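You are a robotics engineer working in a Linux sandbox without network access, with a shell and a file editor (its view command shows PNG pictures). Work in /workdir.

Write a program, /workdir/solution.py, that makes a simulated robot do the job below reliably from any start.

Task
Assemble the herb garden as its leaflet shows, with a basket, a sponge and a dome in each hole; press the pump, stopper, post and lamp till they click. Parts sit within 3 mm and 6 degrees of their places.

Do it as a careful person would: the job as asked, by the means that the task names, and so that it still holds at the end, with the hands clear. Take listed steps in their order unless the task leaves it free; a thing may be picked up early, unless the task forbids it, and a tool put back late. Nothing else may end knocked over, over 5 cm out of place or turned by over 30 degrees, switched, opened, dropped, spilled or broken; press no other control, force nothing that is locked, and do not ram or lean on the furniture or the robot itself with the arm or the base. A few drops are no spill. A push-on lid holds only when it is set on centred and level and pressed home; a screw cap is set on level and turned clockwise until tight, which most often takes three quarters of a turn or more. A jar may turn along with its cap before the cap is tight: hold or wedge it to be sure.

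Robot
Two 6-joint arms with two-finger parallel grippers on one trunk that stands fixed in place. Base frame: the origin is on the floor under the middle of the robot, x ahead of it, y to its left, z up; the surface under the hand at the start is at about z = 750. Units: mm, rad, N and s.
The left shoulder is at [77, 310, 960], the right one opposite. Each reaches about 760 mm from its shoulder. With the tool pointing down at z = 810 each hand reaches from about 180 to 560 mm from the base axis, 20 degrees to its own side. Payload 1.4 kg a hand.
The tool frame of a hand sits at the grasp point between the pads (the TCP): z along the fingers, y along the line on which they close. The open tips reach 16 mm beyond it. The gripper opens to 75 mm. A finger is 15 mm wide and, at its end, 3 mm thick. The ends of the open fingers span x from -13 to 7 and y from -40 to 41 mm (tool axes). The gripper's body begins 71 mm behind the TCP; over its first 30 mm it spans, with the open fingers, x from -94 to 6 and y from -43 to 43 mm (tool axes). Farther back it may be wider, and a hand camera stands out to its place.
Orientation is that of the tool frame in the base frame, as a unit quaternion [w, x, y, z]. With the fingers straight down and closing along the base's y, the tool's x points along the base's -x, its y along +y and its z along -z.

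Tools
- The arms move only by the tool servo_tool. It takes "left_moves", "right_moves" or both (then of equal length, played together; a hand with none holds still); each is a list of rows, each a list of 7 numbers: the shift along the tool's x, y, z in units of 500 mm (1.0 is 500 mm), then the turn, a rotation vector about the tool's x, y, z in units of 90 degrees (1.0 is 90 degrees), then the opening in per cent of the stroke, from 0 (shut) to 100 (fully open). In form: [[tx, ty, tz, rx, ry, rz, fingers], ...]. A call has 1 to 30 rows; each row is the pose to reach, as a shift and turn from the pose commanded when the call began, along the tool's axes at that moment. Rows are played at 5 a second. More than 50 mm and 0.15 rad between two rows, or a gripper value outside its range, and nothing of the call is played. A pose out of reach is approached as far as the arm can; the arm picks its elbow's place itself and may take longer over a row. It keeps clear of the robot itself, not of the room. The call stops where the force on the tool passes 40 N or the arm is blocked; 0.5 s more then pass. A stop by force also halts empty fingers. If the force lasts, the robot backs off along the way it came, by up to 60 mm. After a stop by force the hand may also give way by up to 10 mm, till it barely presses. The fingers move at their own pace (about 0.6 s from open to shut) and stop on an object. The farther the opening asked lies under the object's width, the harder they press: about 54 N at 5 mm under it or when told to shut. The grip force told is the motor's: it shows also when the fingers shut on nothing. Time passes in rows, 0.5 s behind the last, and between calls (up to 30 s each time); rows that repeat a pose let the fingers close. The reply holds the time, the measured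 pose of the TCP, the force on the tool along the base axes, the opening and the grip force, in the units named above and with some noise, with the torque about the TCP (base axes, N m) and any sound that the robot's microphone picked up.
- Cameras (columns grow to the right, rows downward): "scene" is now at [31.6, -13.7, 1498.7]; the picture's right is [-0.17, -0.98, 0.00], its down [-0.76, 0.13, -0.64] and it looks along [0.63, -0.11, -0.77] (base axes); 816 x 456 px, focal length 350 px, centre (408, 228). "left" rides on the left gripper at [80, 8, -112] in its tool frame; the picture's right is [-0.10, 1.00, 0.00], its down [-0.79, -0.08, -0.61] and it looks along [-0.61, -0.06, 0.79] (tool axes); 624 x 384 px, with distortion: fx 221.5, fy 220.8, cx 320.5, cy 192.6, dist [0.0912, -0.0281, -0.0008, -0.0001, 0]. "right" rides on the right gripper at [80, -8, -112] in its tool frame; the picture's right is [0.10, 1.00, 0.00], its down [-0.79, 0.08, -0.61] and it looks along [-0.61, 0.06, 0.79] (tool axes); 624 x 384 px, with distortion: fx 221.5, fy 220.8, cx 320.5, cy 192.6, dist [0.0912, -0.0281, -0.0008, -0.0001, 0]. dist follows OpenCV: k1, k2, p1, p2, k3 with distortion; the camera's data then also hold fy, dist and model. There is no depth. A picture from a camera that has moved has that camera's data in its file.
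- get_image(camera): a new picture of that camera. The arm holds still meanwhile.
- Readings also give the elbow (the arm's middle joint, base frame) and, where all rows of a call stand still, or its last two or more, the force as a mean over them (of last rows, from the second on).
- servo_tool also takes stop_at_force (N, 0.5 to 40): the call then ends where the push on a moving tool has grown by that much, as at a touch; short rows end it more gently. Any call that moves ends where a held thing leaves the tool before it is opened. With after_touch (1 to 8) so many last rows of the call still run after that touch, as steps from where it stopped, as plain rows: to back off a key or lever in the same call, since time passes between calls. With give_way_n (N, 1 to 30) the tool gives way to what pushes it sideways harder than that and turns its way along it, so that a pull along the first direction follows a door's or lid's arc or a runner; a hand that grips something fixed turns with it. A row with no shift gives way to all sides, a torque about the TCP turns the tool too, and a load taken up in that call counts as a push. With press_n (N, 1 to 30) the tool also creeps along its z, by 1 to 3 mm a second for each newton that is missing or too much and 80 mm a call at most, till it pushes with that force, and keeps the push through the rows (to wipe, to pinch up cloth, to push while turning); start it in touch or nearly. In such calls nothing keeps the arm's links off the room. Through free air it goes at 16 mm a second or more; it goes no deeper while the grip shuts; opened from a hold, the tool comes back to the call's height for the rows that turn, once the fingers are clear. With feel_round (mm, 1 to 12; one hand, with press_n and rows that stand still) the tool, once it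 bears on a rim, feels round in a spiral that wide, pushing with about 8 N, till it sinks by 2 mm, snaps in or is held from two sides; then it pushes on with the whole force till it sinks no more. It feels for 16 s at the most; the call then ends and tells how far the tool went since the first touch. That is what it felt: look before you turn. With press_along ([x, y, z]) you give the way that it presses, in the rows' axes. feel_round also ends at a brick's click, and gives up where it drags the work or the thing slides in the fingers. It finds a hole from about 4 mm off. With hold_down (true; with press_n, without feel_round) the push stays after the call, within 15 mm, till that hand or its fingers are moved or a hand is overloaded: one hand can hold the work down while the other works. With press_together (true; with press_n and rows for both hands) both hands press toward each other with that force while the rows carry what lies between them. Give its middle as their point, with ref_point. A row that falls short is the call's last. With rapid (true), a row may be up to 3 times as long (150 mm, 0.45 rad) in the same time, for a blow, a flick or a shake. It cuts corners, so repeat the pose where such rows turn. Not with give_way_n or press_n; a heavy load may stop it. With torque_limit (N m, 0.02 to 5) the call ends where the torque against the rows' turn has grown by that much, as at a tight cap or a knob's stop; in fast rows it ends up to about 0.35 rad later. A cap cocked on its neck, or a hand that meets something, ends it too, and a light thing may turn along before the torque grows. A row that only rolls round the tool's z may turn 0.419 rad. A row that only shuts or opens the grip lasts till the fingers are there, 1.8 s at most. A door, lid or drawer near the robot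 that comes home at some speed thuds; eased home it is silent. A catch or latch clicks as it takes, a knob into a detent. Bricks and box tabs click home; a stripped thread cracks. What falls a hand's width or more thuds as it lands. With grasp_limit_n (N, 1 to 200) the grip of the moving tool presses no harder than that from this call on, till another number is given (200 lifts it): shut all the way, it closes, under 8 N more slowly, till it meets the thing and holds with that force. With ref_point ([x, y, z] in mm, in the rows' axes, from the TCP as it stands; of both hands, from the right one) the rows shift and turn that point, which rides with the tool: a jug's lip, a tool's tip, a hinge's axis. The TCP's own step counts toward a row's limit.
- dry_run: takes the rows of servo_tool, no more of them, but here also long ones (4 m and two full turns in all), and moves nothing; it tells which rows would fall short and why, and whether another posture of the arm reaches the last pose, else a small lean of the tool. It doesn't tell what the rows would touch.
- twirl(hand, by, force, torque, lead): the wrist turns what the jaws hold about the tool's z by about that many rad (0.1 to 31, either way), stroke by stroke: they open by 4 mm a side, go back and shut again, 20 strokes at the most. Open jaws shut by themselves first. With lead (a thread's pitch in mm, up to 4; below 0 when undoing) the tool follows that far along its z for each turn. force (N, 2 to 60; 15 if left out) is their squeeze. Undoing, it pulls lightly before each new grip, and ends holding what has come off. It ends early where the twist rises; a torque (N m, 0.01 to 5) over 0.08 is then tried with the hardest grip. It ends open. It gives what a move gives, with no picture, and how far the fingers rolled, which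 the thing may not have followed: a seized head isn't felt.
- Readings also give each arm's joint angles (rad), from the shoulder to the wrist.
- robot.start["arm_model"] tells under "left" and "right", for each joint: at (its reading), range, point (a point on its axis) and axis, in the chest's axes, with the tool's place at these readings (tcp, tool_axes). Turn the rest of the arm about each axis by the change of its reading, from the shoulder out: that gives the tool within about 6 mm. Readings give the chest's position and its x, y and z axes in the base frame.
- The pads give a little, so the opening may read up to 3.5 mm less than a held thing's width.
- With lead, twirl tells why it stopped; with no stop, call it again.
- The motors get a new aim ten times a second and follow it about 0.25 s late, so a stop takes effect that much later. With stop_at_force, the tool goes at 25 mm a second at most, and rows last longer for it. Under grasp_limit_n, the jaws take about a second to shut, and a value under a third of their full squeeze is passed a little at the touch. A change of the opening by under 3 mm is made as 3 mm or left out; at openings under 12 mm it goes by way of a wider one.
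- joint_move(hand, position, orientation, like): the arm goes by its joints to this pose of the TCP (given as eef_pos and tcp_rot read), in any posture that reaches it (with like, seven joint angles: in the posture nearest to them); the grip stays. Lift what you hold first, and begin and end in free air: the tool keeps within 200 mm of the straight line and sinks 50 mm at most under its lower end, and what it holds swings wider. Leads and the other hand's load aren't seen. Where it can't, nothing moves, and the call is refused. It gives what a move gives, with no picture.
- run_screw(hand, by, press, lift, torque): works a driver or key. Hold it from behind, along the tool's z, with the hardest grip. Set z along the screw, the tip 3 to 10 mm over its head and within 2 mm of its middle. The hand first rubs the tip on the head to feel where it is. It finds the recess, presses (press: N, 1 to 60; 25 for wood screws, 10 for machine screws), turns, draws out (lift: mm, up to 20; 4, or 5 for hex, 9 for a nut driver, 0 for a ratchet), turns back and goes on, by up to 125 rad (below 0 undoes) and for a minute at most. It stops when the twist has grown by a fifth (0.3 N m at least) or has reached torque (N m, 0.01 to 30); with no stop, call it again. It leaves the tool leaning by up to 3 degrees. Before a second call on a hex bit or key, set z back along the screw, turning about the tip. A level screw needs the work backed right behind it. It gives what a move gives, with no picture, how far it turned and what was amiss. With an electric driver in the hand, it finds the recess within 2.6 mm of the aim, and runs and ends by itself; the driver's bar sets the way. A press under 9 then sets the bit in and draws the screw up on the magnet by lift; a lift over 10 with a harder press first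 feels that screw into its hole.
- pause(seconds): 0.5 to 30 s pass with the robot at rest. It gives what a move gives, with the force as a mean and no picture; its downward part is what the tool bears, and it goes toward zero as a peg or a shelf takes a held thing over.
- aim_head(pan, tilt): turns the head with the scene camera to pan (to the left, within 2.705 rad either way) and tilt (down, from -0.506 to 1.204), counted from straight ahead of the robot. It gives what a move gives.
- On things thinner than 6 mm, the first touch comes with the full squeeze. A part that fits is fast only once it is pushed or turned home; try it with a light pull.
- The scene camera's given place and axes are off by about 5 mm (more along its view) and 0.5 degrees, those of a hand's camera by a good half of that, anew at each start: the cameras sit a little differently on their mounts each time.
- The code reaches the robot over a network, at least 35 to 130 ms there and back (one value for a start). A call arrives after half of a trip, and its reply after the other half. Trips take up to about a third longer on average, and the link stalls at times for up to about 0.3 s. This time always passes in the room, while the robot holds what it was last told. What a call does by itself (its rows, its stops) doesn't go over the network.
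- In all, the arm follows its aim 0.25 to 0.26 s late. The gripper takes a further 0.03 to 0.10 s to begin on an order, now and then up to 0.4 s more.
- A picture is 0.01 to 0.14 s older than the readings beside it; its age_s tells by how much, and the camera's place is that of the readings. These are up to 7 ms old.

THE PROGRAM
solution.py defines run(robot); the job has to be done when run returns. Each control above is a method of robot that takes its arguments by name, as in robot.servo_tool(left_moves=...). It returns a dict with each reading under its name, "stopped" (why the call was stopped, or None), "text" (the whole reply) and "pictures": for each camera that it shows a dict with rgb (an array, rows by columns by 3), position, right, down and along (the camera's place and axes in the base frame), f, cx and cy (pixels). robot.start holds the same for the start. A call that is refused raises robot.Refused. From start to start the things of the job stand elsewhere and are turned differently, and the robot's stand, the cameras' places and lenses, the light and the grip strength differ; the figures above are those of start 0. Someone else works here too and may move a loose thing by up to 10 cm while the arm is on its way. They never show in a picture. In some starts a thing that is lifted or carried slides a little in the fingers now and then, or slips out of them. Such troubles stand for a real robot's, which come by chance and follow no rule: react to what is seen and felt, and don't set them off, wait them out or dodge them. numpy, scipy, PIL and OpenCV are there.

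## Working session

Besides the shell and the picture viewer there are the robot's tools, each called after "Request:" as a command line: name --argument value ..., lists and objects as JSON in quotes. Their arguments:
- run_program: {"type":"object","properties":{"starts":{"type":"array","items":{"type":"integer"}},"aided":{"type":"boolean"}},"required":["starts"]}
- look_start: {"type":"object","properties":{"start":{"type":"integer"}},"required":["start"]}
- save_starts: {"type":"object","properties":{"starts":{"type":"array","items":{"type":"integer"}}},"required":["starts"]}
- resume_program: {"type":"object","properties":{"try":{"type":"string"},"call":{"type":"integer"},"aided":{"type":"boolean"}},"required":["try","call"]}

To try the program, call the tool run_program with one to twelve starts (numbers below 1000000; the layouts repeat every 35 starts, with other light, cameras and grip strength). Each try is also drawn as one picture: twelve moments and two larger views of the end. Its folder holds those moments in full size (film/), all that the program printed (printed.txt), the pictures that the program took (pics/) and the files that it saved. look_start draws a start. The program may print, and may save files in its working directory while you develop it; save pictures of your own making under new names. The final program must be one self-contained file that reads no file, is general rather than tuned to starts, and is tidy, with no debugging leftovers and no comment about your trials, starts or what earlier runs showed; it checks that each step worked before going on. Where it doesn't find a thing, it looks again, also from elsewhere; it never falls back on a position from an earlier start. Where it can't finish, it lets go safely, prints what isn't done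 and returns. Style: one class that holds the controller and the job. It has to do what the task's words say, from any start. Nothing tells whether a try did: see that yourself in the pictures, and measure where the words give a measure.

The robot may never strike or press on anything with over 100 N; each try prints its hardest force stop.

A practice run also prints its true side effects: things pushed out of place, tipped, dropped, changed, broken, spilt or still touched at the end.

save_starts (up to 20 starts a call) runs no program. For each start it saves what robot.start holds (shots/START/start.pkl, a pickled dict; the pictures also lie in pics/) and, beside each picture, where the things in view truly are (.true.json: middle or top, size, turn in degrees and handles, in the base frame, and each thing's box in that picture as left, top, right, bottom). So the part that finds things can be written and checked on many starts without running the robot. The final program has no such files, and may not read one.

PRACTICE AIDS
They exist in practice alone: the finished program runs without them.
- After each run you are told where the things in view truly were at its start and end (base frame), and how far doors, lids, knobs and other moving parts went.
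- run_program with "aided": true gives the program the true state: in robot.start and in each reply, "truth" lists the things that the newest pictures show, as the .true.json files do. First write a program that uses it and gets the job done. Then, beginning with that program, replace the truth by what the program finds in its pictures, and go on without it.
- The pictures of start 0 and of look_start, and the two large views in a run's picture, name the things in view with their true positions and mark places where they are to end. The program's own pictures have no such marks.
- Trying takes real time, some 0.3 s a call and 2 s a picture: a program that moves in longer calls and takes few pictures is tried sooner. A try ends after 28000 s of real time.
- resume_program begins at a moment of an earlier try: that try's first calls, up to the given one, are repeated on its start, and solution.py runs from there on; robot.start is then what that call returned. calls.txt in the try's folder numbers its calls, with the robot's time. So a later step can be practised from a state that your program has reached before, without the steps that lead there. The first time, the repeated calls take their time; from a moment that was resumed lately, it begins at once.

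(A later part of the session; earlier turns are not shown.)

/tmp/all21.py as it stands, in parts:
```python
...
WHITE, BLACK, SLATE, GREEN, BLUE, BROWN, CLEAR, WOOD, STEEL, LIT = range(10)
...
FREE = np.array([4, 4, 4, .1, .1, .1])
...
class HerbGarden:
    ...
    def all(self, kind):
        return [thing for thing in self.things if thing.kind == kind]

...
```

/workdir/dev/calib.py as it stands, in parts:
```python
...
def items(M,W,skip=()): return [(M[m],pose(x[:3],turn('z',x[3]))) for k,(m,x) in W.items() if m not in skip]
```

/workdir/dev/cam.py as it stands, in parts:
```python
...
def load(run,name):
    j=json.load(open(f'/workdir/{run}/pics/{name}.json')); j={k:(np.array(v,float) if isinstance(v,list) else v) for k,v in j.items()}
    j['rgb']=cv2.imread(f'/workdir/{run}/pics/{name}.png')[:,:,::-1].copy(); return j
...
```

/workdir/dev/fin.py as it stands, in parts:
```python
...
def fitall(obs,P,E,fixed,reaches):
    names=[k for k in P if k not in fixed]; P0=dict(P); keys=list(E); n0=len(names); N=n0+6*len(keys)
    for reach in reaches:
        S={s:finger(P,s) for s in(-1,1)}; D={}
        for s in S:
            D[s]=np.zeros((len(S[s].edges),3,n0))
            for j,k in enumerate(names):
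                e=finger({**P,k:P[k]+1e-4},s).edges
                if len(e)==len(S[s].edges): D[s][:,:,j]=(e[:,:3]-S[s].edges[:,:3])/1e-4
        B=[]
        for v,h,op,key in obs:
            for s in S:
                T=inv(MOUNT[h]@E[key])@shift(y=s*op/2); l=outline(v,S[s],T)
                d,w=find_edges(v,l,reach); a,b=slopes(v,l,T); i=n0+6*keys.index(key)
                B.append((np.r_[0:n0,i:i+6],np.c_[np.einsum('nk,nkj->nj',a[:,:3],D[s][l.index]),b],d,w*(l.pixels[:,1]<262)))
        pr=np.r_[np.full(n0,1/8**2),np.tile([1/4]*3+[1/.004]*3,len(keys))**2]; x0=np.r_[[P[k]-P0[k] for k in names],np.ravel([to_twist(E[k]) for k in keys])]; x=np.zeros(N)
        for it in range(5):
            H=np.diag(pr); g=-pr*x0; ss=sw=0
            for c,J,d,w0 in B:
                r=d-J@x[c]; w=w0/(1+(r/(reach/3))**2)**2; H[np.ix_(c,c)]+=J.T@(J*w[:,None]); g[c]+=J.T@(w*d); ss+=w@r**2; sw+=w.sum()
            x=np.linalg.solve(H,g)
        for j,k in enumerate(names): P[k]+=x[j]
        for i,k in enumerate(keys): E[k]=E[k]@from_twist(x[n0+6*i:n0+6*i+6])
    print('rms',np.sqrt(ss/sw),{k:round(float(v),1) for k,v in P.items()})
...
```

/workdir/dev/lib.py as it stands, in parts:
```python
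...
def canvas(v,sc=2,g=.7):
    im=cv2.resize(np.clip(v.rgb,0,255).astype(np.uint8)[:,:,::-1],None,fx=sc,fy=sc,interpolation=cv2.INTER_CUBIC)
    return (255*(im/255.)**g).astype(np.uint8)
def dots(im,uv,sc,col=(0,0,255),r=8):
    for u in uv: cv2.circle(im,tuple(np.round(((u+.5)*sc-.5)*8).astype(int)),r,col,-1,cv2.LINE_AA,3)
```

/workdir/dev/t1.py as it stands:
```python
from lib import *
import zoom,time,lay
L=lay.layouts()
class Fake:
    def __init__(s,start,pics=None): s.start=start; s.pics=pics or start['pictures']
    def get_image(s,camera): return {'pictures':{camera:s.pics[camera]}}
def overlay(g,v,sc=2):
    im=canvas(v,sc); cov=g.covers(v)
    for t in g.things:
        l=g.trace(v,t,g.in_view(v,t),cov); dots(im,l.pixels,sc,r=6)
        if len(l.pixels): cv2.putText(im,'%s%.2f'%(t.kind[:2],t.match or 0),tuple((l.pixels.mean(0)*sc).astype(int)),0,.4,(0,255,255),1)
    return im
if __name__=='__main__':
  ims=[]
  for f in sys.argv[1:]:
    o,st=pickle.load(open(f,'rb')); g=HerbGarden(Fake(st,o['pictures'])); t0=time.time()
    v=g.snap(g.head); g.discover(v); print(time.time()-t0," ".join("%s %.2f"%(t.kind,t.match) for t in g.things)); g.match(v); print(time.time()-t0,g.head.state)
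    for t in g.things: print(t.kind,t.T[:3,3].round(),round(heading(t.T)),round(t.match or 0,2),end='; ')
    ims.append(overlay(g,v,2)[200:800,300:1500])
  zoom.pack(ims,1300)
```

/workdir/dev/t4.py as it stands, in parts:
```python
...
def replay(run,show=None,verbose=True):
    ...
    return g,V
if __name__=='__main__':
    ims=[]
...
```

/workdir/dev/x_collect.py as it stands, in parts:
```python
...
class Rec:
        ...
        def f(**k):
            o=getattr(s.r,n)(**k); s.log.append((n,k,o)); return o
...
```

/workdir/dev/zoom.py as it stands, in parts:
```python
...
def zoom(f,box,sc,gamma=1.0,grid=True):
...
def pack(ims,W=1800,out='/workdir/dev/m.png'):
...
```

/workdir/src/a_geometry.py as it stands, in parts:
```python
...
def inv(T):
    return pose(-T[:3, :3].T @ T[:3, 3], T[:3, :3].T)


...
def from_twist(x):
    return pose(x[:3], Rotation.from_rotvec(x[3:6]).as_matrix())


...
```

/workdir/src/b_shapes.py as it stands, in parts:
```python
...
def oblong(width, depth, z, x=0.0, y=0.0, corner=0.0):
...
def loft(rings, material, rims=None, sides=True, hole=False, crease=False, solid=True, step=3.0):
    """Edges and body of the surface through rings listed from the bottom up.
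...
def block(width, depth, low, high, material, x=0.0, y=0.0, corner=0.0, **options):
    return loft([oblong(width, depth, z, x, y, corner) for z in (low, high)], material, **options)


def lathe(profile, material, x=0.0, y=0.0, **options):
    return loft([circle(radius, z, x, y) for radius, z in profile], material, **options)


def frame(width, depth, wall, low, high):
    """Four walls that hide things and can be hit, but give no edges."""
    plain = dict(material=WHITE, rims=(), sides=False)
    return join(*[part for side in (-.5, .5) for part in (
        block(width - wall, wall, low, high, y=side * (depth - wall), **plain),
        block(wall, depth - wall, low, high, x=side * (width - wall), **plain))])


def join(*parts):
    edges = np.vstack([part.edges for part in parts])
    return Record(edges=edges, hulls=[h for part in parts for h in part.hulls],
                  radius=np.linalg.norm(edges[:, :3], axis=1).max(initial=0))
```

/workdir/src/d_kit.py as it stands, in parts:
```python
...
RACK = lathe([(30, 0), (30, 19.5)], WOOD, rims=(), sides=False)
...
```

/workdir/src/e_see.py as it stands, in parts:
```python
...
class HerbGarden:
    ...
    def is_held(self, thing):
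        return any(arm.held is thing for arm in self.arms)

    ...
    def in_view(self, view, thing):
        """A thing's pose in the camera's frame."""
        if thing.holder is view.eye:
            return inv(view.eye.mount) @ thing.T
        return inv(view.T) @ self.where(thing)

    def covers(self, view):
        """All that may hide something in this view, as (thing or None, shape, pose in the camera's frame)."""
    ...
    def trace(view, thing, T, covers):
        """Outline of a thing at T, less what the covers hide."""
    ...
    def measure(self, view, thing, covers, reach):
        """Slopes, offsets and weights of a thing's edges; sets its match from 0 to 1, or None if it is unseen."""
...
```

View /workdir/start0/pics/000_scene.png

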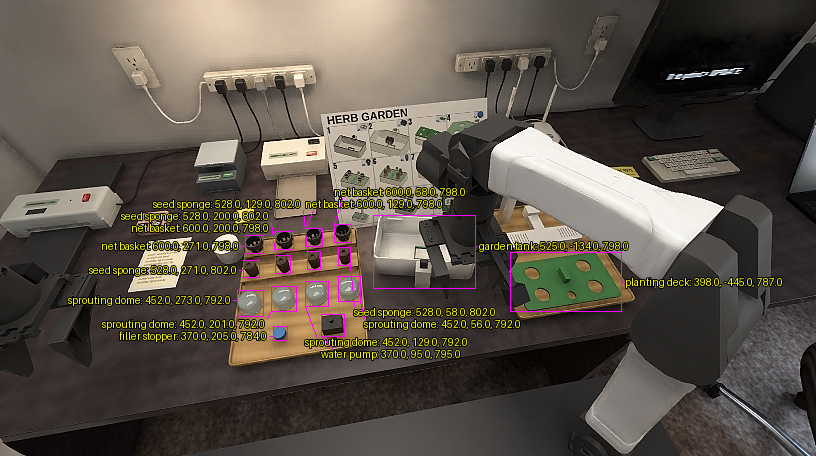

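```bash
cd /workdir/dev; cat zoom.py; python3 t4.py 010_start1 010_start3 010_start12 010_start23 010_start7 010_start27
```

```text
import sys,cv2,numpy as np
def zoom(f,box,sc,gamma=1.0,grid=True):
    im=cv2.imread(f) if isinstance(f,str) else f
    x0,y0,x1,y1=box; im=im[y0:y1,x0:x1]
    im=cv2.resize(im,None,fx=sc,fy=sc,interpolation=cv2.INTER_CUBIC)
    im=(255*(im/255.)**gamma).astype(np.uint8)
    if grid:
        st=10 if sc>=4 else 20
        for x in range((x0+st-1)//st*st,x1,st):
            X=int((x-x0+.5)*sc); cv2.line(im,(X,0),(X,6),(0,255,255),1)
            if x%(2*st)==0: cv2.putText(im,str(x),(X-12,18),0,0.4,(0,255,255),1)
        for y in range((y0+st-1)//st*st,y1,st):
            Y=int((y-y0+.5)*sc); cv2.line(im,(0,Y),(6,Y),(0,255,255),1)
            if y%(2*st)==0: cv2.putText(im,str(y),(8,Y+4),0,0.4,(0,255,255),1)
    return im
def pack(ims,W=1800,out='/workdir/dev/m.png'):
    rows=[];cur=[];w=0
    for i in ims:
        if cur and w+i.shape[1]>W: rows.append(cur);cur=[];w=0
        cur.append(i);w+=i.shape[1]+4
    rows.append(cur);R=[]
    for r in rows:
        H=max(i.shape[0] for i in r)+4
        R.append(np.hstack([np.pad(i,((0,H-i.shape[0]),(0,4),(0,0))) for i in r]))
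    Wm=max(r.shape[1] for r in R)
    cv2.imwrite(out,np.vstack([np.pad(r,((0,0),(0,Wm-r.shape[1]),(0,0))) for r in R]))
010_start1 tr 2 0.68 ta 1 0.64 de 1 0.95 la 1 0.76 po 1 0.65 st 1 0.86 do 4 0.77 ba 4 0.52 sp 4 0.57 pu 1 0.58 [90, 93, -80] -79.0
   scene 9.2  [] [] tr89 tr84 ta73 de97 la80 po67 st95 do85 do75 do84 do77 ba76 ba74 ba73 ba72 sp86 sp83 sp86 sp81 pu68
   left 0.6 [ 11. -15.   6.  -5.  32.  28.] [-0.5 -0.  -0.1] [ 0. -0.  0. -0.  0.  0.] tr80 tr78 ta58 de94 la76 po69 st94 do76 do66 do69 do51 ba61 ba61 ba63 sp74 sp77 sp77 sp82 pu49
   left 0.2 [ 11. -11.   6.  -8.  32.  27.] [-0.5 -0.   0. ] [-0.  3.  1. -1.  0. -0.] tr83 tr73 ta61 de89 la70 do43 do49 ba59 ba56 ba60 ba61 sp72 sp72 sp72 sp75
   right 0.5 [ 23. -67.  49. -68.   4.  -3.] [-2.1 -0.4 -1.1] [ 0. -2.  1. -1.  0. -0.] tr75 tr85 ta59 la75 po73 st79 do55 do64 do66 do68 ba64 ba52 ba60 sp73 sp78 sp70 sp69 pu50
   right 0.2 [ -1. -38.  24. -68.  -5. -36.] [-6.3  1.3 -0.6] [-4.  1.  2. -1.  3. -4.] tr93 ta41 de93 la75 po75 ba75
010_start3 tr 2 0.63 ta 1 0.60 de 1 0.93 la 1 0.77 po 1 0.70 st 1 0.87 do 4 0.80 ba 4 0.55 sp 4 0.55 pu 1 0.55 [90, 90, -90] -90.0
   scene 10.5  [] [] tr93 tr93 ta72 de97 la78 po71 st90 do79 do82 do72 do73 ba61 ba59 ba62 ba59 sp81 sp74 sp79 sp77 pu63
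   left 0.6 [  2.  12. -26. -14.  16. -48.] [0.7 0.1 0.2] [ 0.  0. -1. -0.  0. -1.] tr90 tr76 ta50 de93 la70 st92 do58 do72 do72 do58 ba62 ba53 ba68 sp75 sp74 sp76 sp66 pu43
   left 0.2 [  2.   8. -23. -12.  17. -49.] [ 1.4 -0.1  0. ] [ 0.  1. -1.  1.  1. -1.] tr87 tr81 ta55 de88 la60 do61 do47 ba65 ba65 ba58 ba56 sp74 sp77 sp69 sp72 pu69
   right 0.5 [-20.  32. -45.  33. -12.  33.] [1.9 1.3 1.1] [-0.  1. -1.  0. -0.  0.] tr86 tr71 ta70 de99 la74 po66 st79 do69 do70 do63 do70 ba45 ba56 sp68 sp82 sp73 pu47
   right 0.2 [-12.  24. -35.  30. -13.  46.] [3.4 1.2 0.3] [ 2.  2. -1. -2. -4.  4.] tr85 ta46 de95 la72 po51 ba59
010_start12 tr 2 0.67 ta 1 0.61 de 1 0.96 la 1 0.79 po 1 0.77 st 1 0.88 do 4 0.84 ba 4 0.63 sp 4 0.64 pu 1 0.59 [90, 90, 86] 86.0
   scene 11.0  [] [] tr91 tr91 ta65 de97 la82 po79 st94 do85 do86 do80 do80 ba76 ba72 ba72 ba69 sp89 sp87 sp87 sp84 pu65
   left 0.6 [  1.  33. -40.  32.  26. -18.] [ 1.2 -1.   0.7] [ 0.  1. -1.  0.  0. -0.] tr72 tr76 ta42 de94 la73 po72 st73 do67 do77 do51 do63 ba58 ba64 ba64 ba73 sp74 sp59 sp75 sp75 pu44
   left 0.3 [  3.  19. -24.  31.  27. -14.] [ 3.3 -2.3  0.4] [-1.  1. -3.  1.  1. -0.] tr87 tr80 ta42 de88 la68 po45 do59 do36 do47 ba44 ba57 ba57 ba57 sp70 sp71 sp70 sp69 pu55
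   right 0.4 [  2.  -4.  -3.   1.  16. -17.] [-0.  -0.   0.1] [ 0. -0. -0.  0.  0. -0.] tr90 tr70 ta60 la79 po69 st75 do60 do70 do63 do64 ba49 sp66 sp52 sp65 pu49
   right 0.2 [  3.   0.  -6.   4.   9. -16.] [-0.2 -0.5 -0. ] [ 0.  1.  0.  1. -6. -0.] tr96 ta47 de95 la71 po57 ba65
010_start23 tr 2 0.67 ta 1 0.62 de 1 0.95 la 1 0.79 po 1 0.69 st 1 0.90 do 4 0.83 ba 4 0.57 sp 4 0.56 pu 1 0.58 [90, 90, -12] -12.0
   scene 10.1  [] [] tr94 tr95 ta72 de98 la77 po71 st93 do81 do73 do78 do71 ba70 ba62 ba65 ba68 sp82 sp78 sp82 sp72 pu68
   left 0.5 [  2.   5. -10.   1.  -5.  -5.] [ 0.2 -0.1  0.1] [ 0.  0. -0.  0. -0. -0.] tr90 tr75 ta41 de93 la78 po71 st88 do72 do63 do62 do70 ba57 ba61 ba67 sp70 sp54 sp63 sp72 pu45
   left 0.2 [ -3.   2.  -8.   3.  -6. -12.] [ 0.4 -0.8  0. ] [-1. -0. -0.  1.  0. -2.] tr86 tr87 ta43 de83 la62 po51 do37 do49 do52 ba58 ba63 ba60 ba58 sp68 sp71 sp73 sp72 pu74
   right 0.4 [-12.  32. -29.  41.  38.  -8.] [0.9 0.7 0.6] [-0.  1. -1.  1.  0. -0.] tr81 tr91 ta69 la75 po72 st77 do62 do74 do60 do62 ba68 sp80 sp74 sp78 pu48
   right 0.2 [ -2.  16. -13.  41.  34.   5.] [3.5 1.6 0.3] [ 3.  0. -1. -1. -6.  1.] tr28 tr93 ta37 de91 la73 po53 ba27
010_start7 tr 2 0.62 ta 1 0.66 de 1 0.93 la 1 0.80 po 1 0.74 st 1 0.92 do 4 0.85 ba 4 0.65 sp 4 0.64 pu 1 0.54 [90, 90, -56] -56.0
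   scene 11.0  [] [] tr93 tr89 ta71 de92 la80 po73 st96 do80 do77 do75 do74 ba66 ba69 ba71 ba68 sp83 sp81 sp77 sp83 pu56
   left 0.5 [-40.   9. -13.  37.  -7. -45.] [0.4 0.9 0.4] [-1.  0. -0.  0. -0. -1.] tr13 tr66 ta16 de48 la38 po12 st80 do57 do59 do78 do60 ba57 ba63 ba51 sp68 sp74 sp77 sp71 pu43
   left 0.2 [-46.   4. -14.  50. -13. -54.] [ 2.2 -0.1 -0.4] [-0.  2. -2.  4. -4. -2.] tr76 tr77 ta63 de87 la59 do45 do51 do69 ba60 ba58 ba60 ba55 sp72 sp74 sp69 sp71 pu58
   right 0.4 [ 28.  43. -57.  48.  48. -37.] [1.5 1.9 1.2] [ 0.  1. -1.  1.  1. -0.] tr80 tr84 ta62 la68 po58 st75 do64 do57 do54 do58 ba48 sp87 sp62 sp96 pu54
   right 0.2 [ 26.  19. -21.  37.  40. -43.] [2.9 5.4 1.2] [ 4. -1.  2.  1. -7.  2.] tr90 tr63 ta44 de93 la74 po70 ba54
010_start27 tr 2 0.64 ta 1 0.65 de 1 0.96 la 1 0.80 po 1 0.69 st 1 0.91 do 4 0.81 ba 4 0.66 sp 4 0.63 pu 1 0.63 [90, 90, 32] 32.0
   scene 12.0  [] [] tr68 tr78 ta70 de95 la83 po67 st96 do80 do83 do82 do73 ba76 ba77 ba75 ba73 sp87 sp92 sp86 sp88 pu72
   left 0.5 [ -8. -53.  33. -44.   3.  70.] [-1.1  0.8 -0.6] [-0. -1.  1. -1.  0.  1.] tr77 tr74 ta54 de92 la74 po39 st87 do56 do57 do62 do62 ba60 ba63 ba70 sp72 sp78 sp75 sp61 pu46
   left 0.2 [ -2. -37.  28. -53.   4.  76.] [-2.3  2.6 -0.2] [ 1.  3.  4. -3. -1.  1.] tr44 tr76 ta54 de85 la72 po56 do56 do43 do25 ba65 ba65 ba62 ba61 sp72 sp77 sp51 sp72
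   right 0.4 [ -3.  62. -45.  25.  34.   0.] [1.4 0.9 0.8] [-0.  1. -1.  0.  0.  0.] tr49 tr81 ta60 de57 la45 po17 st79 do70 do62 do57 do52 ba55 sp58 sp73 sp75 pu47
   right 0.2 [ 11.  24. -15.  43.  34.  17.] [6.3 3.1 1.3] [ 4. -2.  2.  8. -5. -0.] tr51 ta65 de32 la52 po15 ba63
```

View /workdir/dev/m.png

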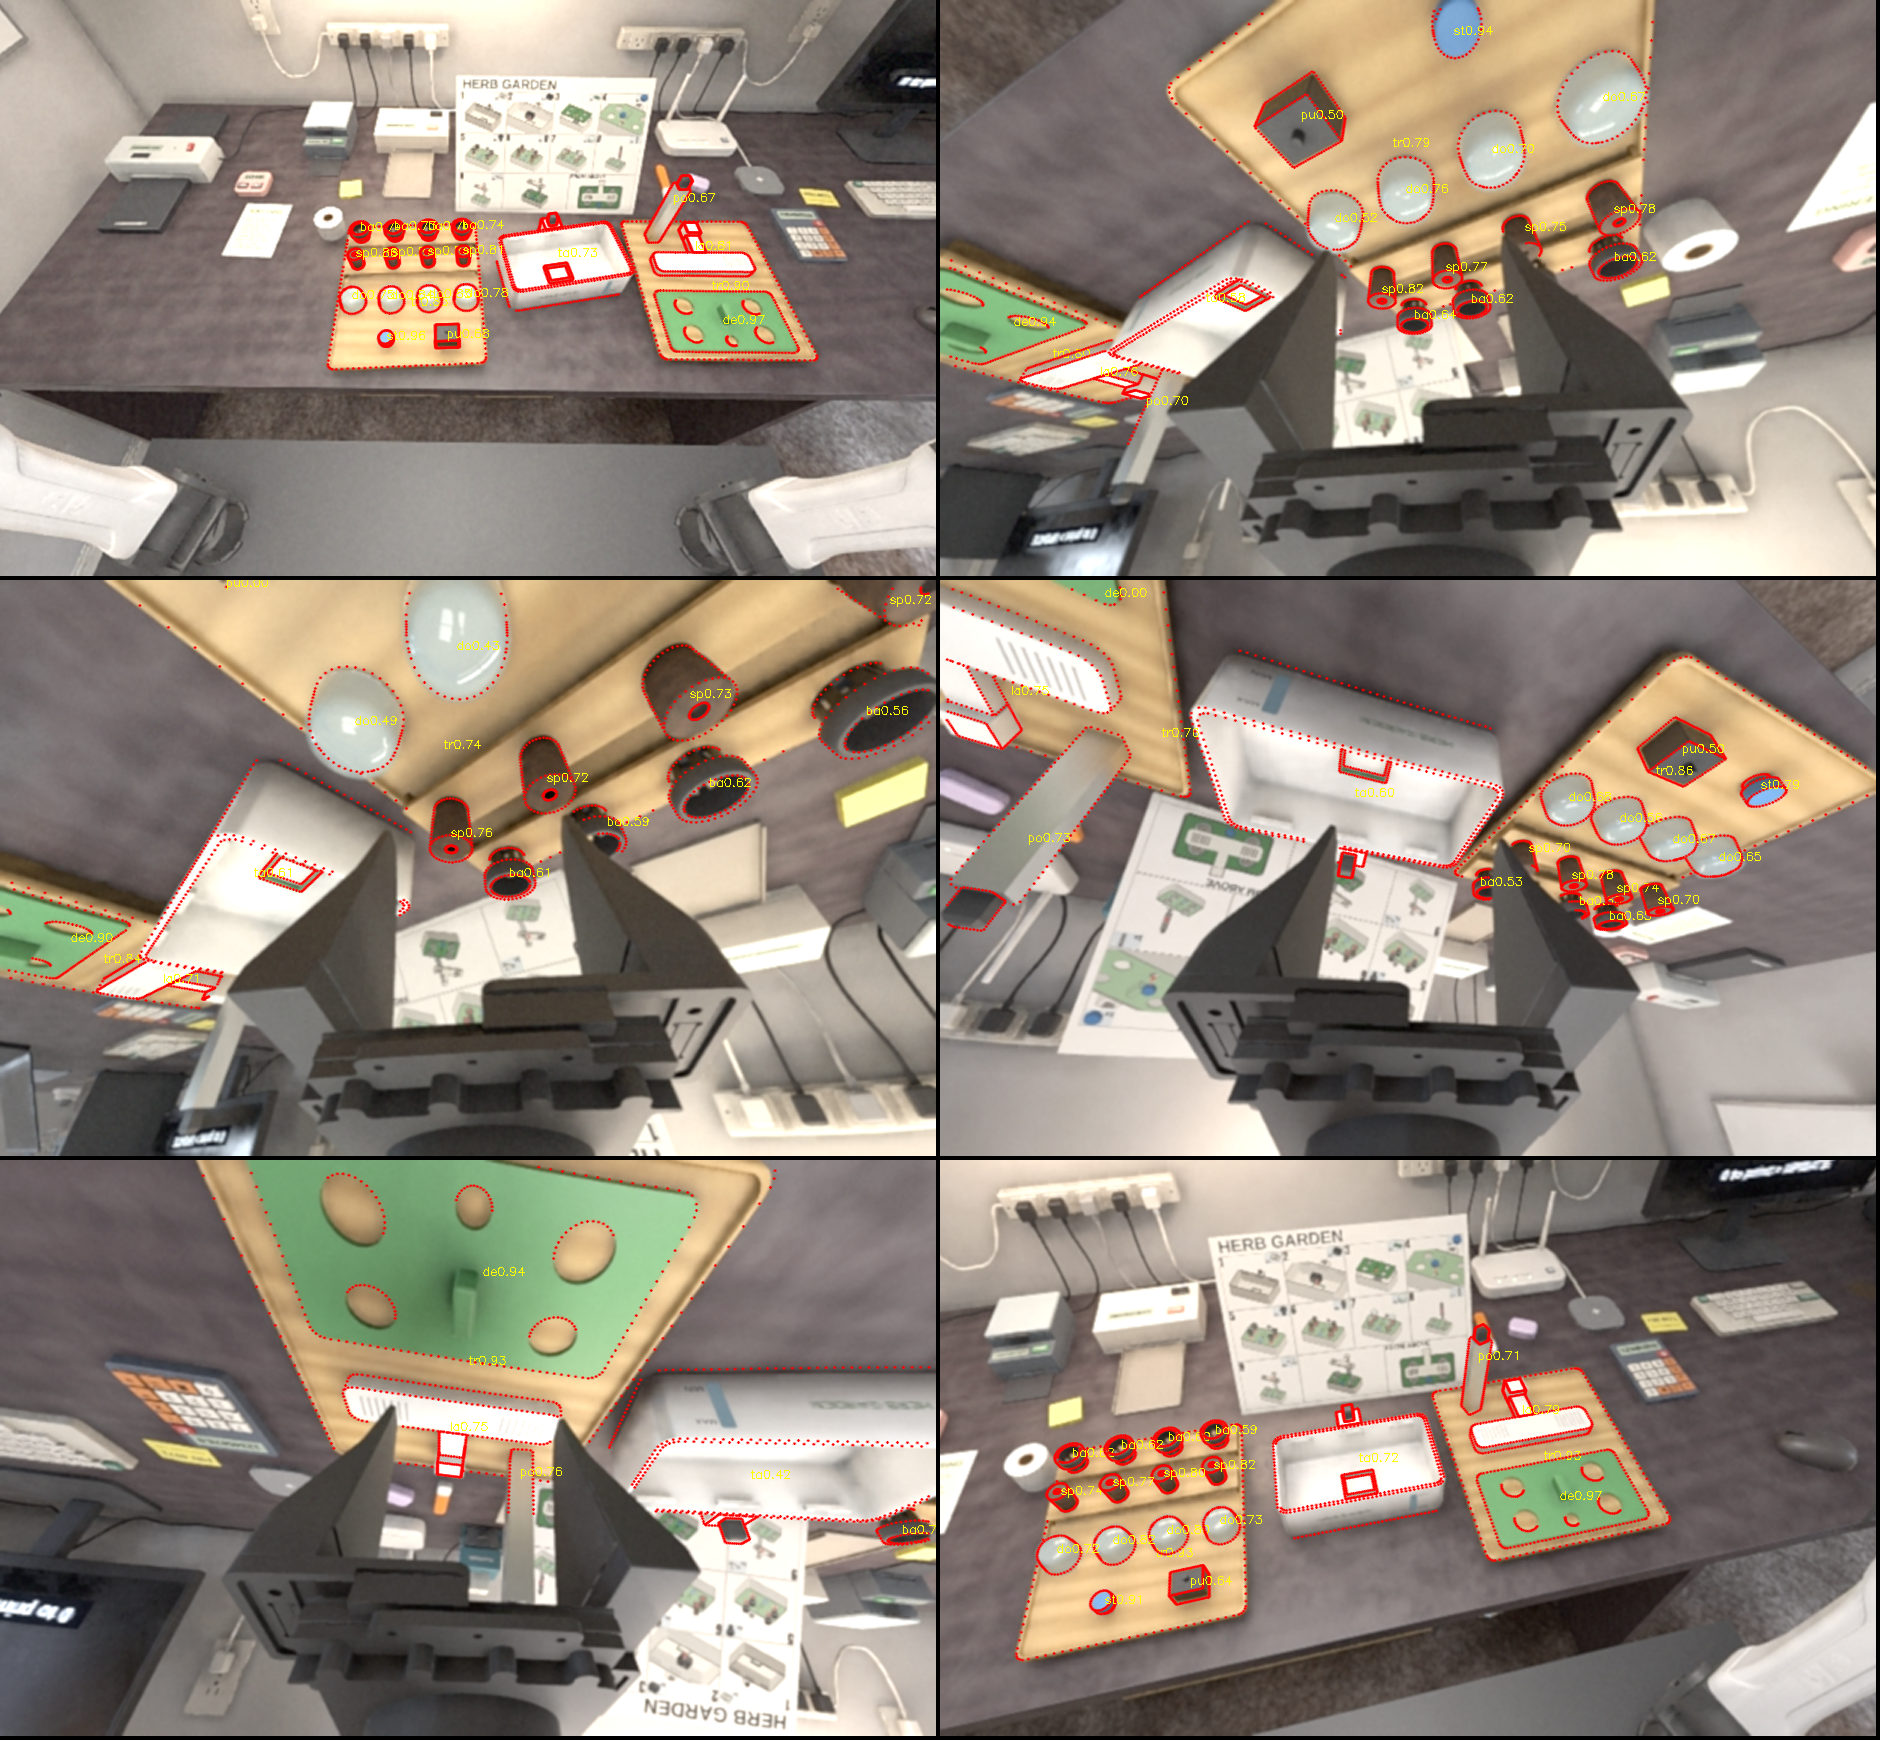

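```bash
cd /workdir/dev; cat > b2.py <<'EOF'
from t4 import *
import copy
P=dict(trw=280,trd=320,trz=30,trf=24,
 tw=240,td=135,th=75,tc=14,tw0=240,td0=135,tz0=0,tiw=232,tid=127,bw=36,by1=97.5,bh=75,pw=15,ph=97,py=82.5,sw=50,sd=40,sh=11,siw=44,sid=34,sy=0,sx=0,sz0=4,
 uw=42,ud=32,uh=30,uz0=0,
 dw=230,dd=125,dh=4,dc=10,hx=66,hy=29,hr=17,fy=-42,fr=10,
 sr=13,sz=8,st=20,ssr=9.4,
 br=20,bz=36,bt=48,bi=16,b0=15,b1=15.5,rk=20,
 gr=13.7,gt=55,g0=12,gd=3.7,
 o0=24,o1=22.7,o2=21.5,o3=18,o4=11,oz3=30.5,oz4=34.3,oz5=35.5,oz0=0,
 qw=24,qh=160,qp=15,qt=182,
 lw=200,ld=48,lh=16,ly=-83,lc=12,lz=0,aw=28,ah=16,cw=28,ch=26,az=0,cz=0)
def kit(p):
    p=Record(**p); K={}
    K['tray']=join(block(p.trw,p.trd,p.trz-.5,p.trz,WOOD,corner=11,sides=False,solid=False,step=10))
    K['tank']=join(loft([oblong(p.tw0,p.td0,p.tz0,corner=p.tc),oblong(p.tw,p.td,p.th,corner=p.tc)],WHITE,crease=True,solid=False,step=6),
            block(p.tiw,p.tid,4,p.th,WHITE,corner=p.tc-4,rims=(1,),hole=True,crease=True,step=6),
            frame(p.tw,p.td,4,0,p.th), block(232,127,0,4,WHITE,rims=(),sides=False),
            block(p.bw,p.by1-67.5,0,p.bh,WHITE,0,(p.by1+67.5)/2,crease=True), block(p.pw,p.pw,p.bh,p.ph,BLACK,0,p.py,step=2),
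            block(p.sw,p.sd,p.sz0,p.sh,GREEN,p.sx,p.sy,solid=False), block(p.siw,p.sid,p.sz0,p.sh,GREEN,p.sx,p.sy,hole=True), frame(p.sw,p.sd,3,4,p.sh))
    K['pump']=join(block(p.uw,p.ud,p.uz0,p.uh,SLATE,crease=True,step=2),lathe([(4,30),(4,42)],BLACK,rims=(),sides=False))
    K['deck']=join(block(p.dw,p.dd,0,p.dh,GREEN,corner=p.dc,sides=False,step=6),
            *[lathe([(p.hr,0),(p.hr,p.dh)],GREEN,a*p.hx,b*p.hy,hole=True,rims=(1,)) for a in(-1,1) for b in(-1,1)],
            lathe([(p.fr,0),(p.fr,p.dh)],GREEN,0,p.fy,hole=True,rims=(1,)),block(12,34,4,27,GREEN,y=5,rims=(),sides=False))
    K['stopper']=join(lathe([(p.sr,p.sz),(p.sr,p.st)],BLUE,crease=True),lathe([(p.ssr,0),(p.ssr,p.sz)],BLUE,rims=(0,)))
    col=join(lathe([(p.br,p.bz),(p.br,p.bt)],BLACK),lathe([(p.bi,36),(p.bi,p.bt)],LIT,hole=True,rims=(1,),crease=True))
    K['basket']=join(RACK,col,lathe([(p.b0,p.rk),(p.b1,p.bz)],BLACK,rims=(0,),sides=False))
    K['sponge']=join(RACK,lathe([(p.g0,p.rk),(p.gr,p.gt)],BROWN,crease=True),lathe([(p.gd,50),(p.gd,p.gt)],LIT,hole=True,rims=(1,),crease=True))
    K['dome']=join(lathe([(p.o0,p.oz0),(p.o1,18),(p.o2,25),(p.o3,p.oz3),(p.o4,p.oz4),(3,p.oz5)],CLEAR))
    K['post']=join(block(p.qw,p.qw,0,p.qh,STEEL,step=5),block(p.qp,p.qp,p.qh,p.qt,BLACK,step=2))
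    K['lamp']=join(block(p.lw,p.ld,p.lz,p.lh,WHITE,y=p.ly,corner=p.lc,crease=True,step=5),block(p.aw,45,p.az,p.ah,WHITE,y=-36.5,crease=True),block(p.cw,p.cw,p.cz,p.ch,WHITE,crease=True,step=2))
    return K
def bundle(G,P,fixed,reaches,kit=kit,loose=3):
    names=[k for k in P if k not in fixed]; n0=len(names); P0=dict(P)
    for reach in reaches:
        K=kit(P); D={k:np.zeros((len(K[k].edges),3,n0)) for k in K}
        for j,nm in enumerate(names):
            K2=kit({**P,nm:P[nm]+1e-4})
            for k in K:
                if len(K2[k].edges)==len(K[k].edges): D[k][:,:,j]=(K2[k].edges[:,:3]-K[k].edges[:,:3])/1e-4
        N=n0+6; B=[]; pr=[np.full(n0,1/loose**2),np.array([1/3**2]*2+[1/3**2]+[1e8]*3)]; up=[]
        for g,V in G:
            for t in g.things:
                t.shape=K[t.kind]; t.i=N; N+=6; pr.append(np.array([1/10]*2+[1e3]*3+[1/.1])**2 if not g.is_held(t) else FREE**-2.); up.append(t)
            for v in V:
                v.i=N; N+=6; pr.append(np.array([1/10]*3+[1/.03]*3)**2)
                cov=g.covers(v)
                for t in g.things:
                    e=g.measure(v,t,cov,reach)
                    if e is None or t.match<.2: continue
                    a,b=e.slopes; nrm=e.line.normals
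                    lens=np.c_[nrm,((e.line.pixels-v.centre)*nrm).sum(1)/300]
                    lens=np.c_[lens*(v.eye.sign!=0),lens*0]
                    B.append((np.r_[0:n0+6,t.i:t.i+6,v.i:v.i+6],np.c_[np.einsum('nk,nkj->nj',a[:,:3],D[t.kind][e.line.index]),lens,a,b],e.offset,e.weight,t.kind,v,e))
        pr=np.concatenate(pr); x0=np.zeros(N); x0[:n0]=[P[k]-P0[k] for k in names]; x=np.zeros(N)
        for it in range(4):
            H=np.diag(pr); gg=-pr*x0; st={}
            for c,J,d,w0,k,v,e in B:
                r=d-J@x[c]; w=w0/(1+(r/(reach/2.5))**2)**2; H[np.ix_(c,c)]+=J.T@(J*w[:,None]); gg[c]+=J.T@(w*d); st[k]=st.get(k,0)+np.array([w@r**2,w.sum(),w0.sum()]); e.r=r
            x=np.linalg.solve(H,gg)
        for j,k in enumerate(names): P[k]+=x[j]
        for t in up: t.T=t.T@from_twist(x[t.i:t.i+6])
        for g,V in G:
            for v in V:
                v.T=v.T@from_twist(x[v.i:v.i+6])
                if v.eye.sign: v.centre=v.centre+x[n0:n0+2]; v.focal=v.focal*(1+x[n0+2]/300)
        print(reach,x[n0:n0+3],{k:'%.2f/%.2f'%(np.sqrt(s[0]/s[1]),s[1]/s[2]) for k,s in st.items()})
    sd=np.sqrt(np.diag(np.linalg.inv(H)))
    print(' '.join('%s %.1f(%+.1f±%.1f)'%(k,P[k],P[k]-P0[k],sd[j]) for j,k in enumerate(names)))
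    return B
if __name__=='__main__':
    G=[replay(r,verbose=False) for r in('010_start1','010_start3','010_start12','010_start23','010_start7','010_start27')]
    for g,V in G: g.robot=None
    pickle.dump(G,open('/tmp/G.pkl','wb'))
    B=bundle(G,P,('dw','trf'),(6,6,5,4,4,3,3,2,2))
    pickle.dump((G,P),open('/tmp/G2.pkl','wb'))
EOF
time python3 b2.py
```

```text
6 [-0.08 -0.84 -0.5 ] {'tray': '0.58/0.86', 'tank': '0.73/0.79', 'deck': '0.47/0.90', 'lamp': '0.73/0.77', 'post': '0.75/0.75', 'stopper': '0.54/0.89', 'dome': '0.79/0.77', 'basket': '0.88/0.71', 'sponge': '0.64/0.80', 'pump': '0.50/0.84'}
6 [ 0.14 -0.1   0.61] {'tray': '0.52/0.88', 'tank': '0.73/0.80', 'deck': '0.33/0.96', 'lamp': '0.66/0.81', 'post': '0.67/0.80', 'stopper': '0.55/0.88', 'dome': '0.78/0.78', 'basket': '0.84/0.74', 'sponge': '0.59/0.83', 'pump': '0.53/0.82'}
5 [ 0.02 -0.02  0.08] {'tray': '0.46/0.87', 'tank': '0.63/0.79', 'deck': '0.30/0.95', 'lamp': '0.57/0.80', 'post': '0.58/0.79', 'stopper': '0.46/0.88', 'dome': '0.70/0.76', 'basket': '0.75/0.71', 'sponge': '0.51/0.83', 'pump': '0.41/0.85'}
4 [-0.08 -0.18 -0.06] {'tray': '0.40/0.86', 'tank': '0.58/0.73', 'deck': '0.26/0.94', 'lamp': '0.48/0.78', 'post': '0.49/0.77', 'stopper': '0.39/0.87', 'dome': '0.62/0.72', 'basket': '0.65/0.67', 'sponge': '0.44/0.82', 'pump': '0.30/0.89'}
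4 [-0.01 -0.1  -0.32] {'tray': '0.39/0.86', 'tank': '0.55/0.75', 'deck': '0.25/0.94', 'lamp': '0.48/0.78', 'post': '0.48/0.78', 'stopper': '0.38/0.87', 'dome': '0.61/0.72', 'basket': '0.63/0.67', 'sponge': '0.43/0.82', 'pump': '0.30/0.89'}
3 [ 0.01 -0.17 -0.14] {'tray': '0.33/0.83', 'tank': '0.47/0.69', 'deck': '0.21/0.94', 'lamp': '0.39/0.75', 'post': '0.39/0.76', 'stopper': '0.31/0.84', 'dome': '0.53/0.65', 'basket': '0.51/0.64', 'sponge': '0.36/0.80', 'pump': '0.23/0.90'}
3 [-0.05 -0.01 -0.24] {'tray': '0.33/0.83', 'tank': '0.46/0.70', 'deck': '0.21/0.94', 'lamp': '0.39/0.76', 'post': '0.38/0.76', 'stopper': '0.31/0.85', 'dome': '0.53/0.65', 'basket': '0.45/0.68', 'sponge': '0.35/0.80', 'pump': '0.23/0.90'}
2 [-0.02 -0.08 -0.02] {'tray': '0.27/0.76', 'tank': '0.35/0.61', 'deck': '0.18/0.89', 'lamp': '0.30/0.70', 'post': '0.29/0.71', 'stopper': '0.26/0.78', 'dome': '0.42/0.53', 'basket': '0.33/0.64', 'sponge': '0.29/0.73', 'pump': '0.19/0.87'}
2 [-0.08  0.06 -0.09] {'tray': '0.27/0.76', 'tank': '0.34/0.63', 'deck': '0.18/0.89', 'lamp': '0.30/0.71', 'post': '0.29/0.71', 'stopper': '0.26/0.78', 'dome': '0.41/0.54', 'basket': '0.32/0.66', 'sponge': '0.28/0.74', 'pump': '0.17/0.89'}
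trw 279.5(-0.5±0.4) trd 320.3(+0.3±0.5) trz 29.9(-0.1±0.2) tw 239.8(-0.2±0.4) td 132.0(-3.0±0.3) th 72.6(-2.4±0.2) tc 12.6(-1.4±0.5) tw0 238.2(-1.8±0.5) td0 132.2(-2.8±0.4) tz0 5.7(+5.7±0.3) tiw 232.4(+0.4±0.5) tid 131.4(+4.4±0.3) bw 34.8(-1.2±0.3) by1 96.6(-0.9±0.2) bh 72.8(-2.2±0.3) pw 14.9(-0.1±0.2) ph 94.5(-2.5±0.3) py 83.3(+0.8±0.3) sw 49.8(-0.2±0.4) sd 40.2(+0.2±0.4) sh 12.0(+1.0±0.3) siw 42.7(-1.3±0.5) sid 33.5(-0.5±0.4) sy 0.4(+0.4±0.1) sx 0.1(+0.1±0.2) sz0 6.4(+2.4±0.3) uw 41.1(-0.9±0.2) ud 30.9(-1.1±0.1) uh 28.6(-1.4±0.2) uz0 1.2(+1.2±1.9) dd 125.8(+0.8±0.3) dh 4.1(+0.1±0.2) dc 10.3(+0.3±0.6) hx 65.8(-0.2±0.1) hy 29.0(+0.0±0.1) hr 17.0(+0.0±0.1) fy -41.9(+0.1±0.4) fr 9.6(-0.4±0.2) sr 12.7(-0.3±0.1) sz 6.5(-1.5±0.4) st 18.0(-2.0±0.3) ssr 11.4(+2.0±0.2) br 15.6(-4.4±0.1) bz 28.9(-7.1±0.4) bt 48.5(+0.5±0.3) bi 15.5(-0.5±0.1) b0 14.2(-0.8±0.2) b1 15.5(+0.0±3.0) rk 18.3(-1.7±0.3) gr 13.6(-0.1±0.1) gt 54.6(-0.4±0.3) g0 11.8(-0.2±0.1) gd 3.6(-0.1±0.0) o0 23.2(-0.8±0.1) o1 23.0(+0.3±0.1) o2 23.1(+1.6±0.1) o3 20.6(+2.6±0.3) o4 11.3(+0.3±2.7) oz3 30.5(-0.0±0.4) oz4 34.9(+0.6±1.3) oz5 35.5(+0.0±3.0) oz0 -3.1(-3.1±0.3) qw 24.2(+0.2±0.1) qh 158.6(-1.4±0.4) qp 15.0(+0.0±0.2) qt 179.2(-2.8±0.6) lw 198.7(-1.3±0.4) ld 47.5(-0.5±0.2) lh 16.2(+0.2±0.3) ly -83.2(-0.2±0.3) lc 12.0(+0.0±0.5) lz 2.1(+2.1±0.3) aw 27.9(-0.1±0.3) ah 16.2(+0.2±0.3) cw 29.1(+1.1±0.2) ch 27.1(+1.1±0.3) az 0.7(+0.7±0.4) cz -1.3(-1.3±0.4)
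real	2m7.122s
user	2m4.866s
sys	0m2.236s
```

```bash
cd /workdir/dev; cat > b3.py <<'EOF'
from b2 import *
def crops(G,kind,n=12,size=300,skip=0,raw=True,gam=.8):
    c=[]
    for g,V in G:
        for v in V:
            for t in g.all(kind):
                l=g.trace(v,t,g.in_view(v,t),g.covers(v))
                if len(l.pixels)>20 and v.eye.sign: c.append((np.ptp(l.pixels,axis=0).prod()*len(l.pixels),v,l))
    c.sort(key=lambda e:-e[0]); out=[]
    for _,v,l in c[skip::max(1,len(c)//(2*n))][:n]:
        lo=np.maximum(l.pixels.min(0)-8,0).astype(int); hi=(l.pixels.max(0)+8).astype(int); sc=max(1,int(size/(hi-lo).max()+.5))
        im=canvas(v,sc,gam); a=im[lo[1]*sc:hi[1]*sc,lo[0]*sc:hi[0]*sc].copy(); dots(im,l.pixels,sc,r=7)
        if raw: out.append(a)
        out.append(im[lo[1]*sc:hi[1]*sc,lo[0]*sc:hi[0]*sc])
    return out
if __name__=='__main__':
    G,P=pickle.load(open('/tmp/G2.pkl','rb'))
    zoom.pack(crops(G,sys.argv[1],int(sys.argv[2]),int(sys.argv[3]),raw=int(sys.argv[4]),gam=float(sys.argv[5])),1900)
EOF
python3 b3.py tank 6 850 0 1.3
```

```text
(no output)
```

View /workdir/dev/m.png

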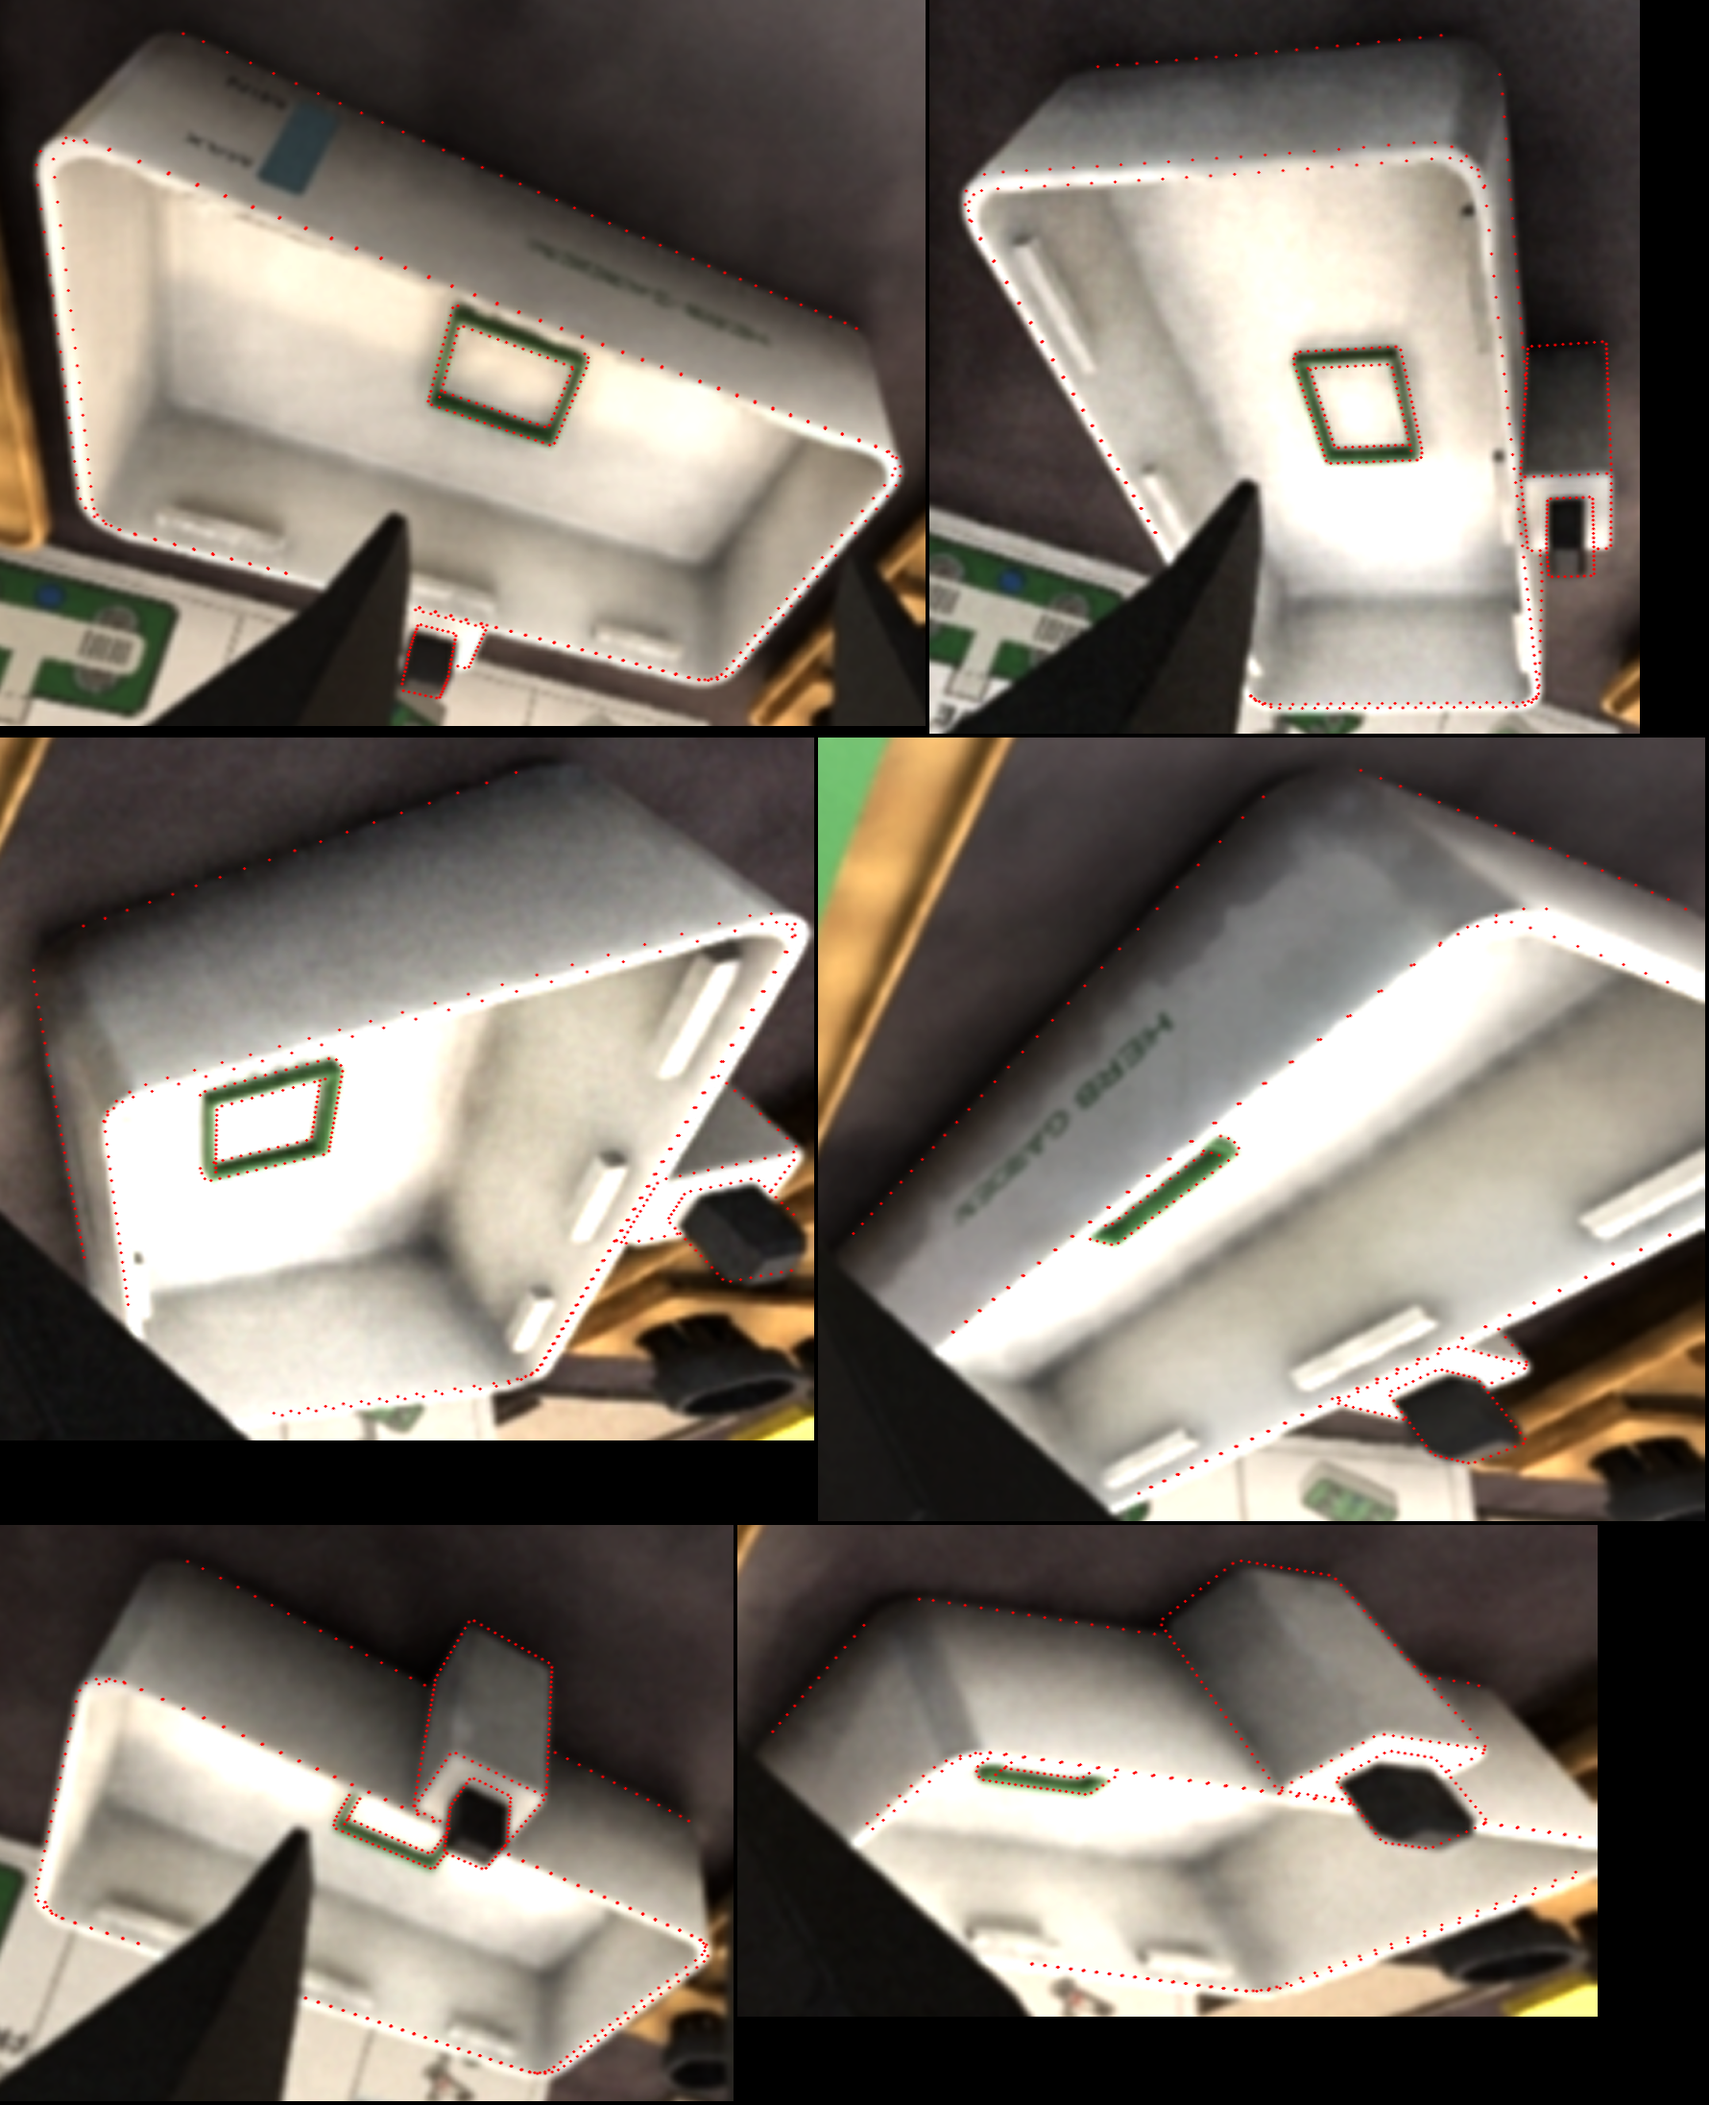

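```bash
cd /workdir/dev; cat > b4.py <<'EOF'
from b3 import *
G,P=pickle.load(open('/tmp/G2.pkl','rb'))
zoom.pack(crops(G,'dome',5,230)+crops(G,'basket',5,250,gam=.5)+crops(G,'post',3,330)+crops(G,'lamp',3,420,gam=1.2),1900)
EOF
python3 b4.py
```

```text
(no output)
```

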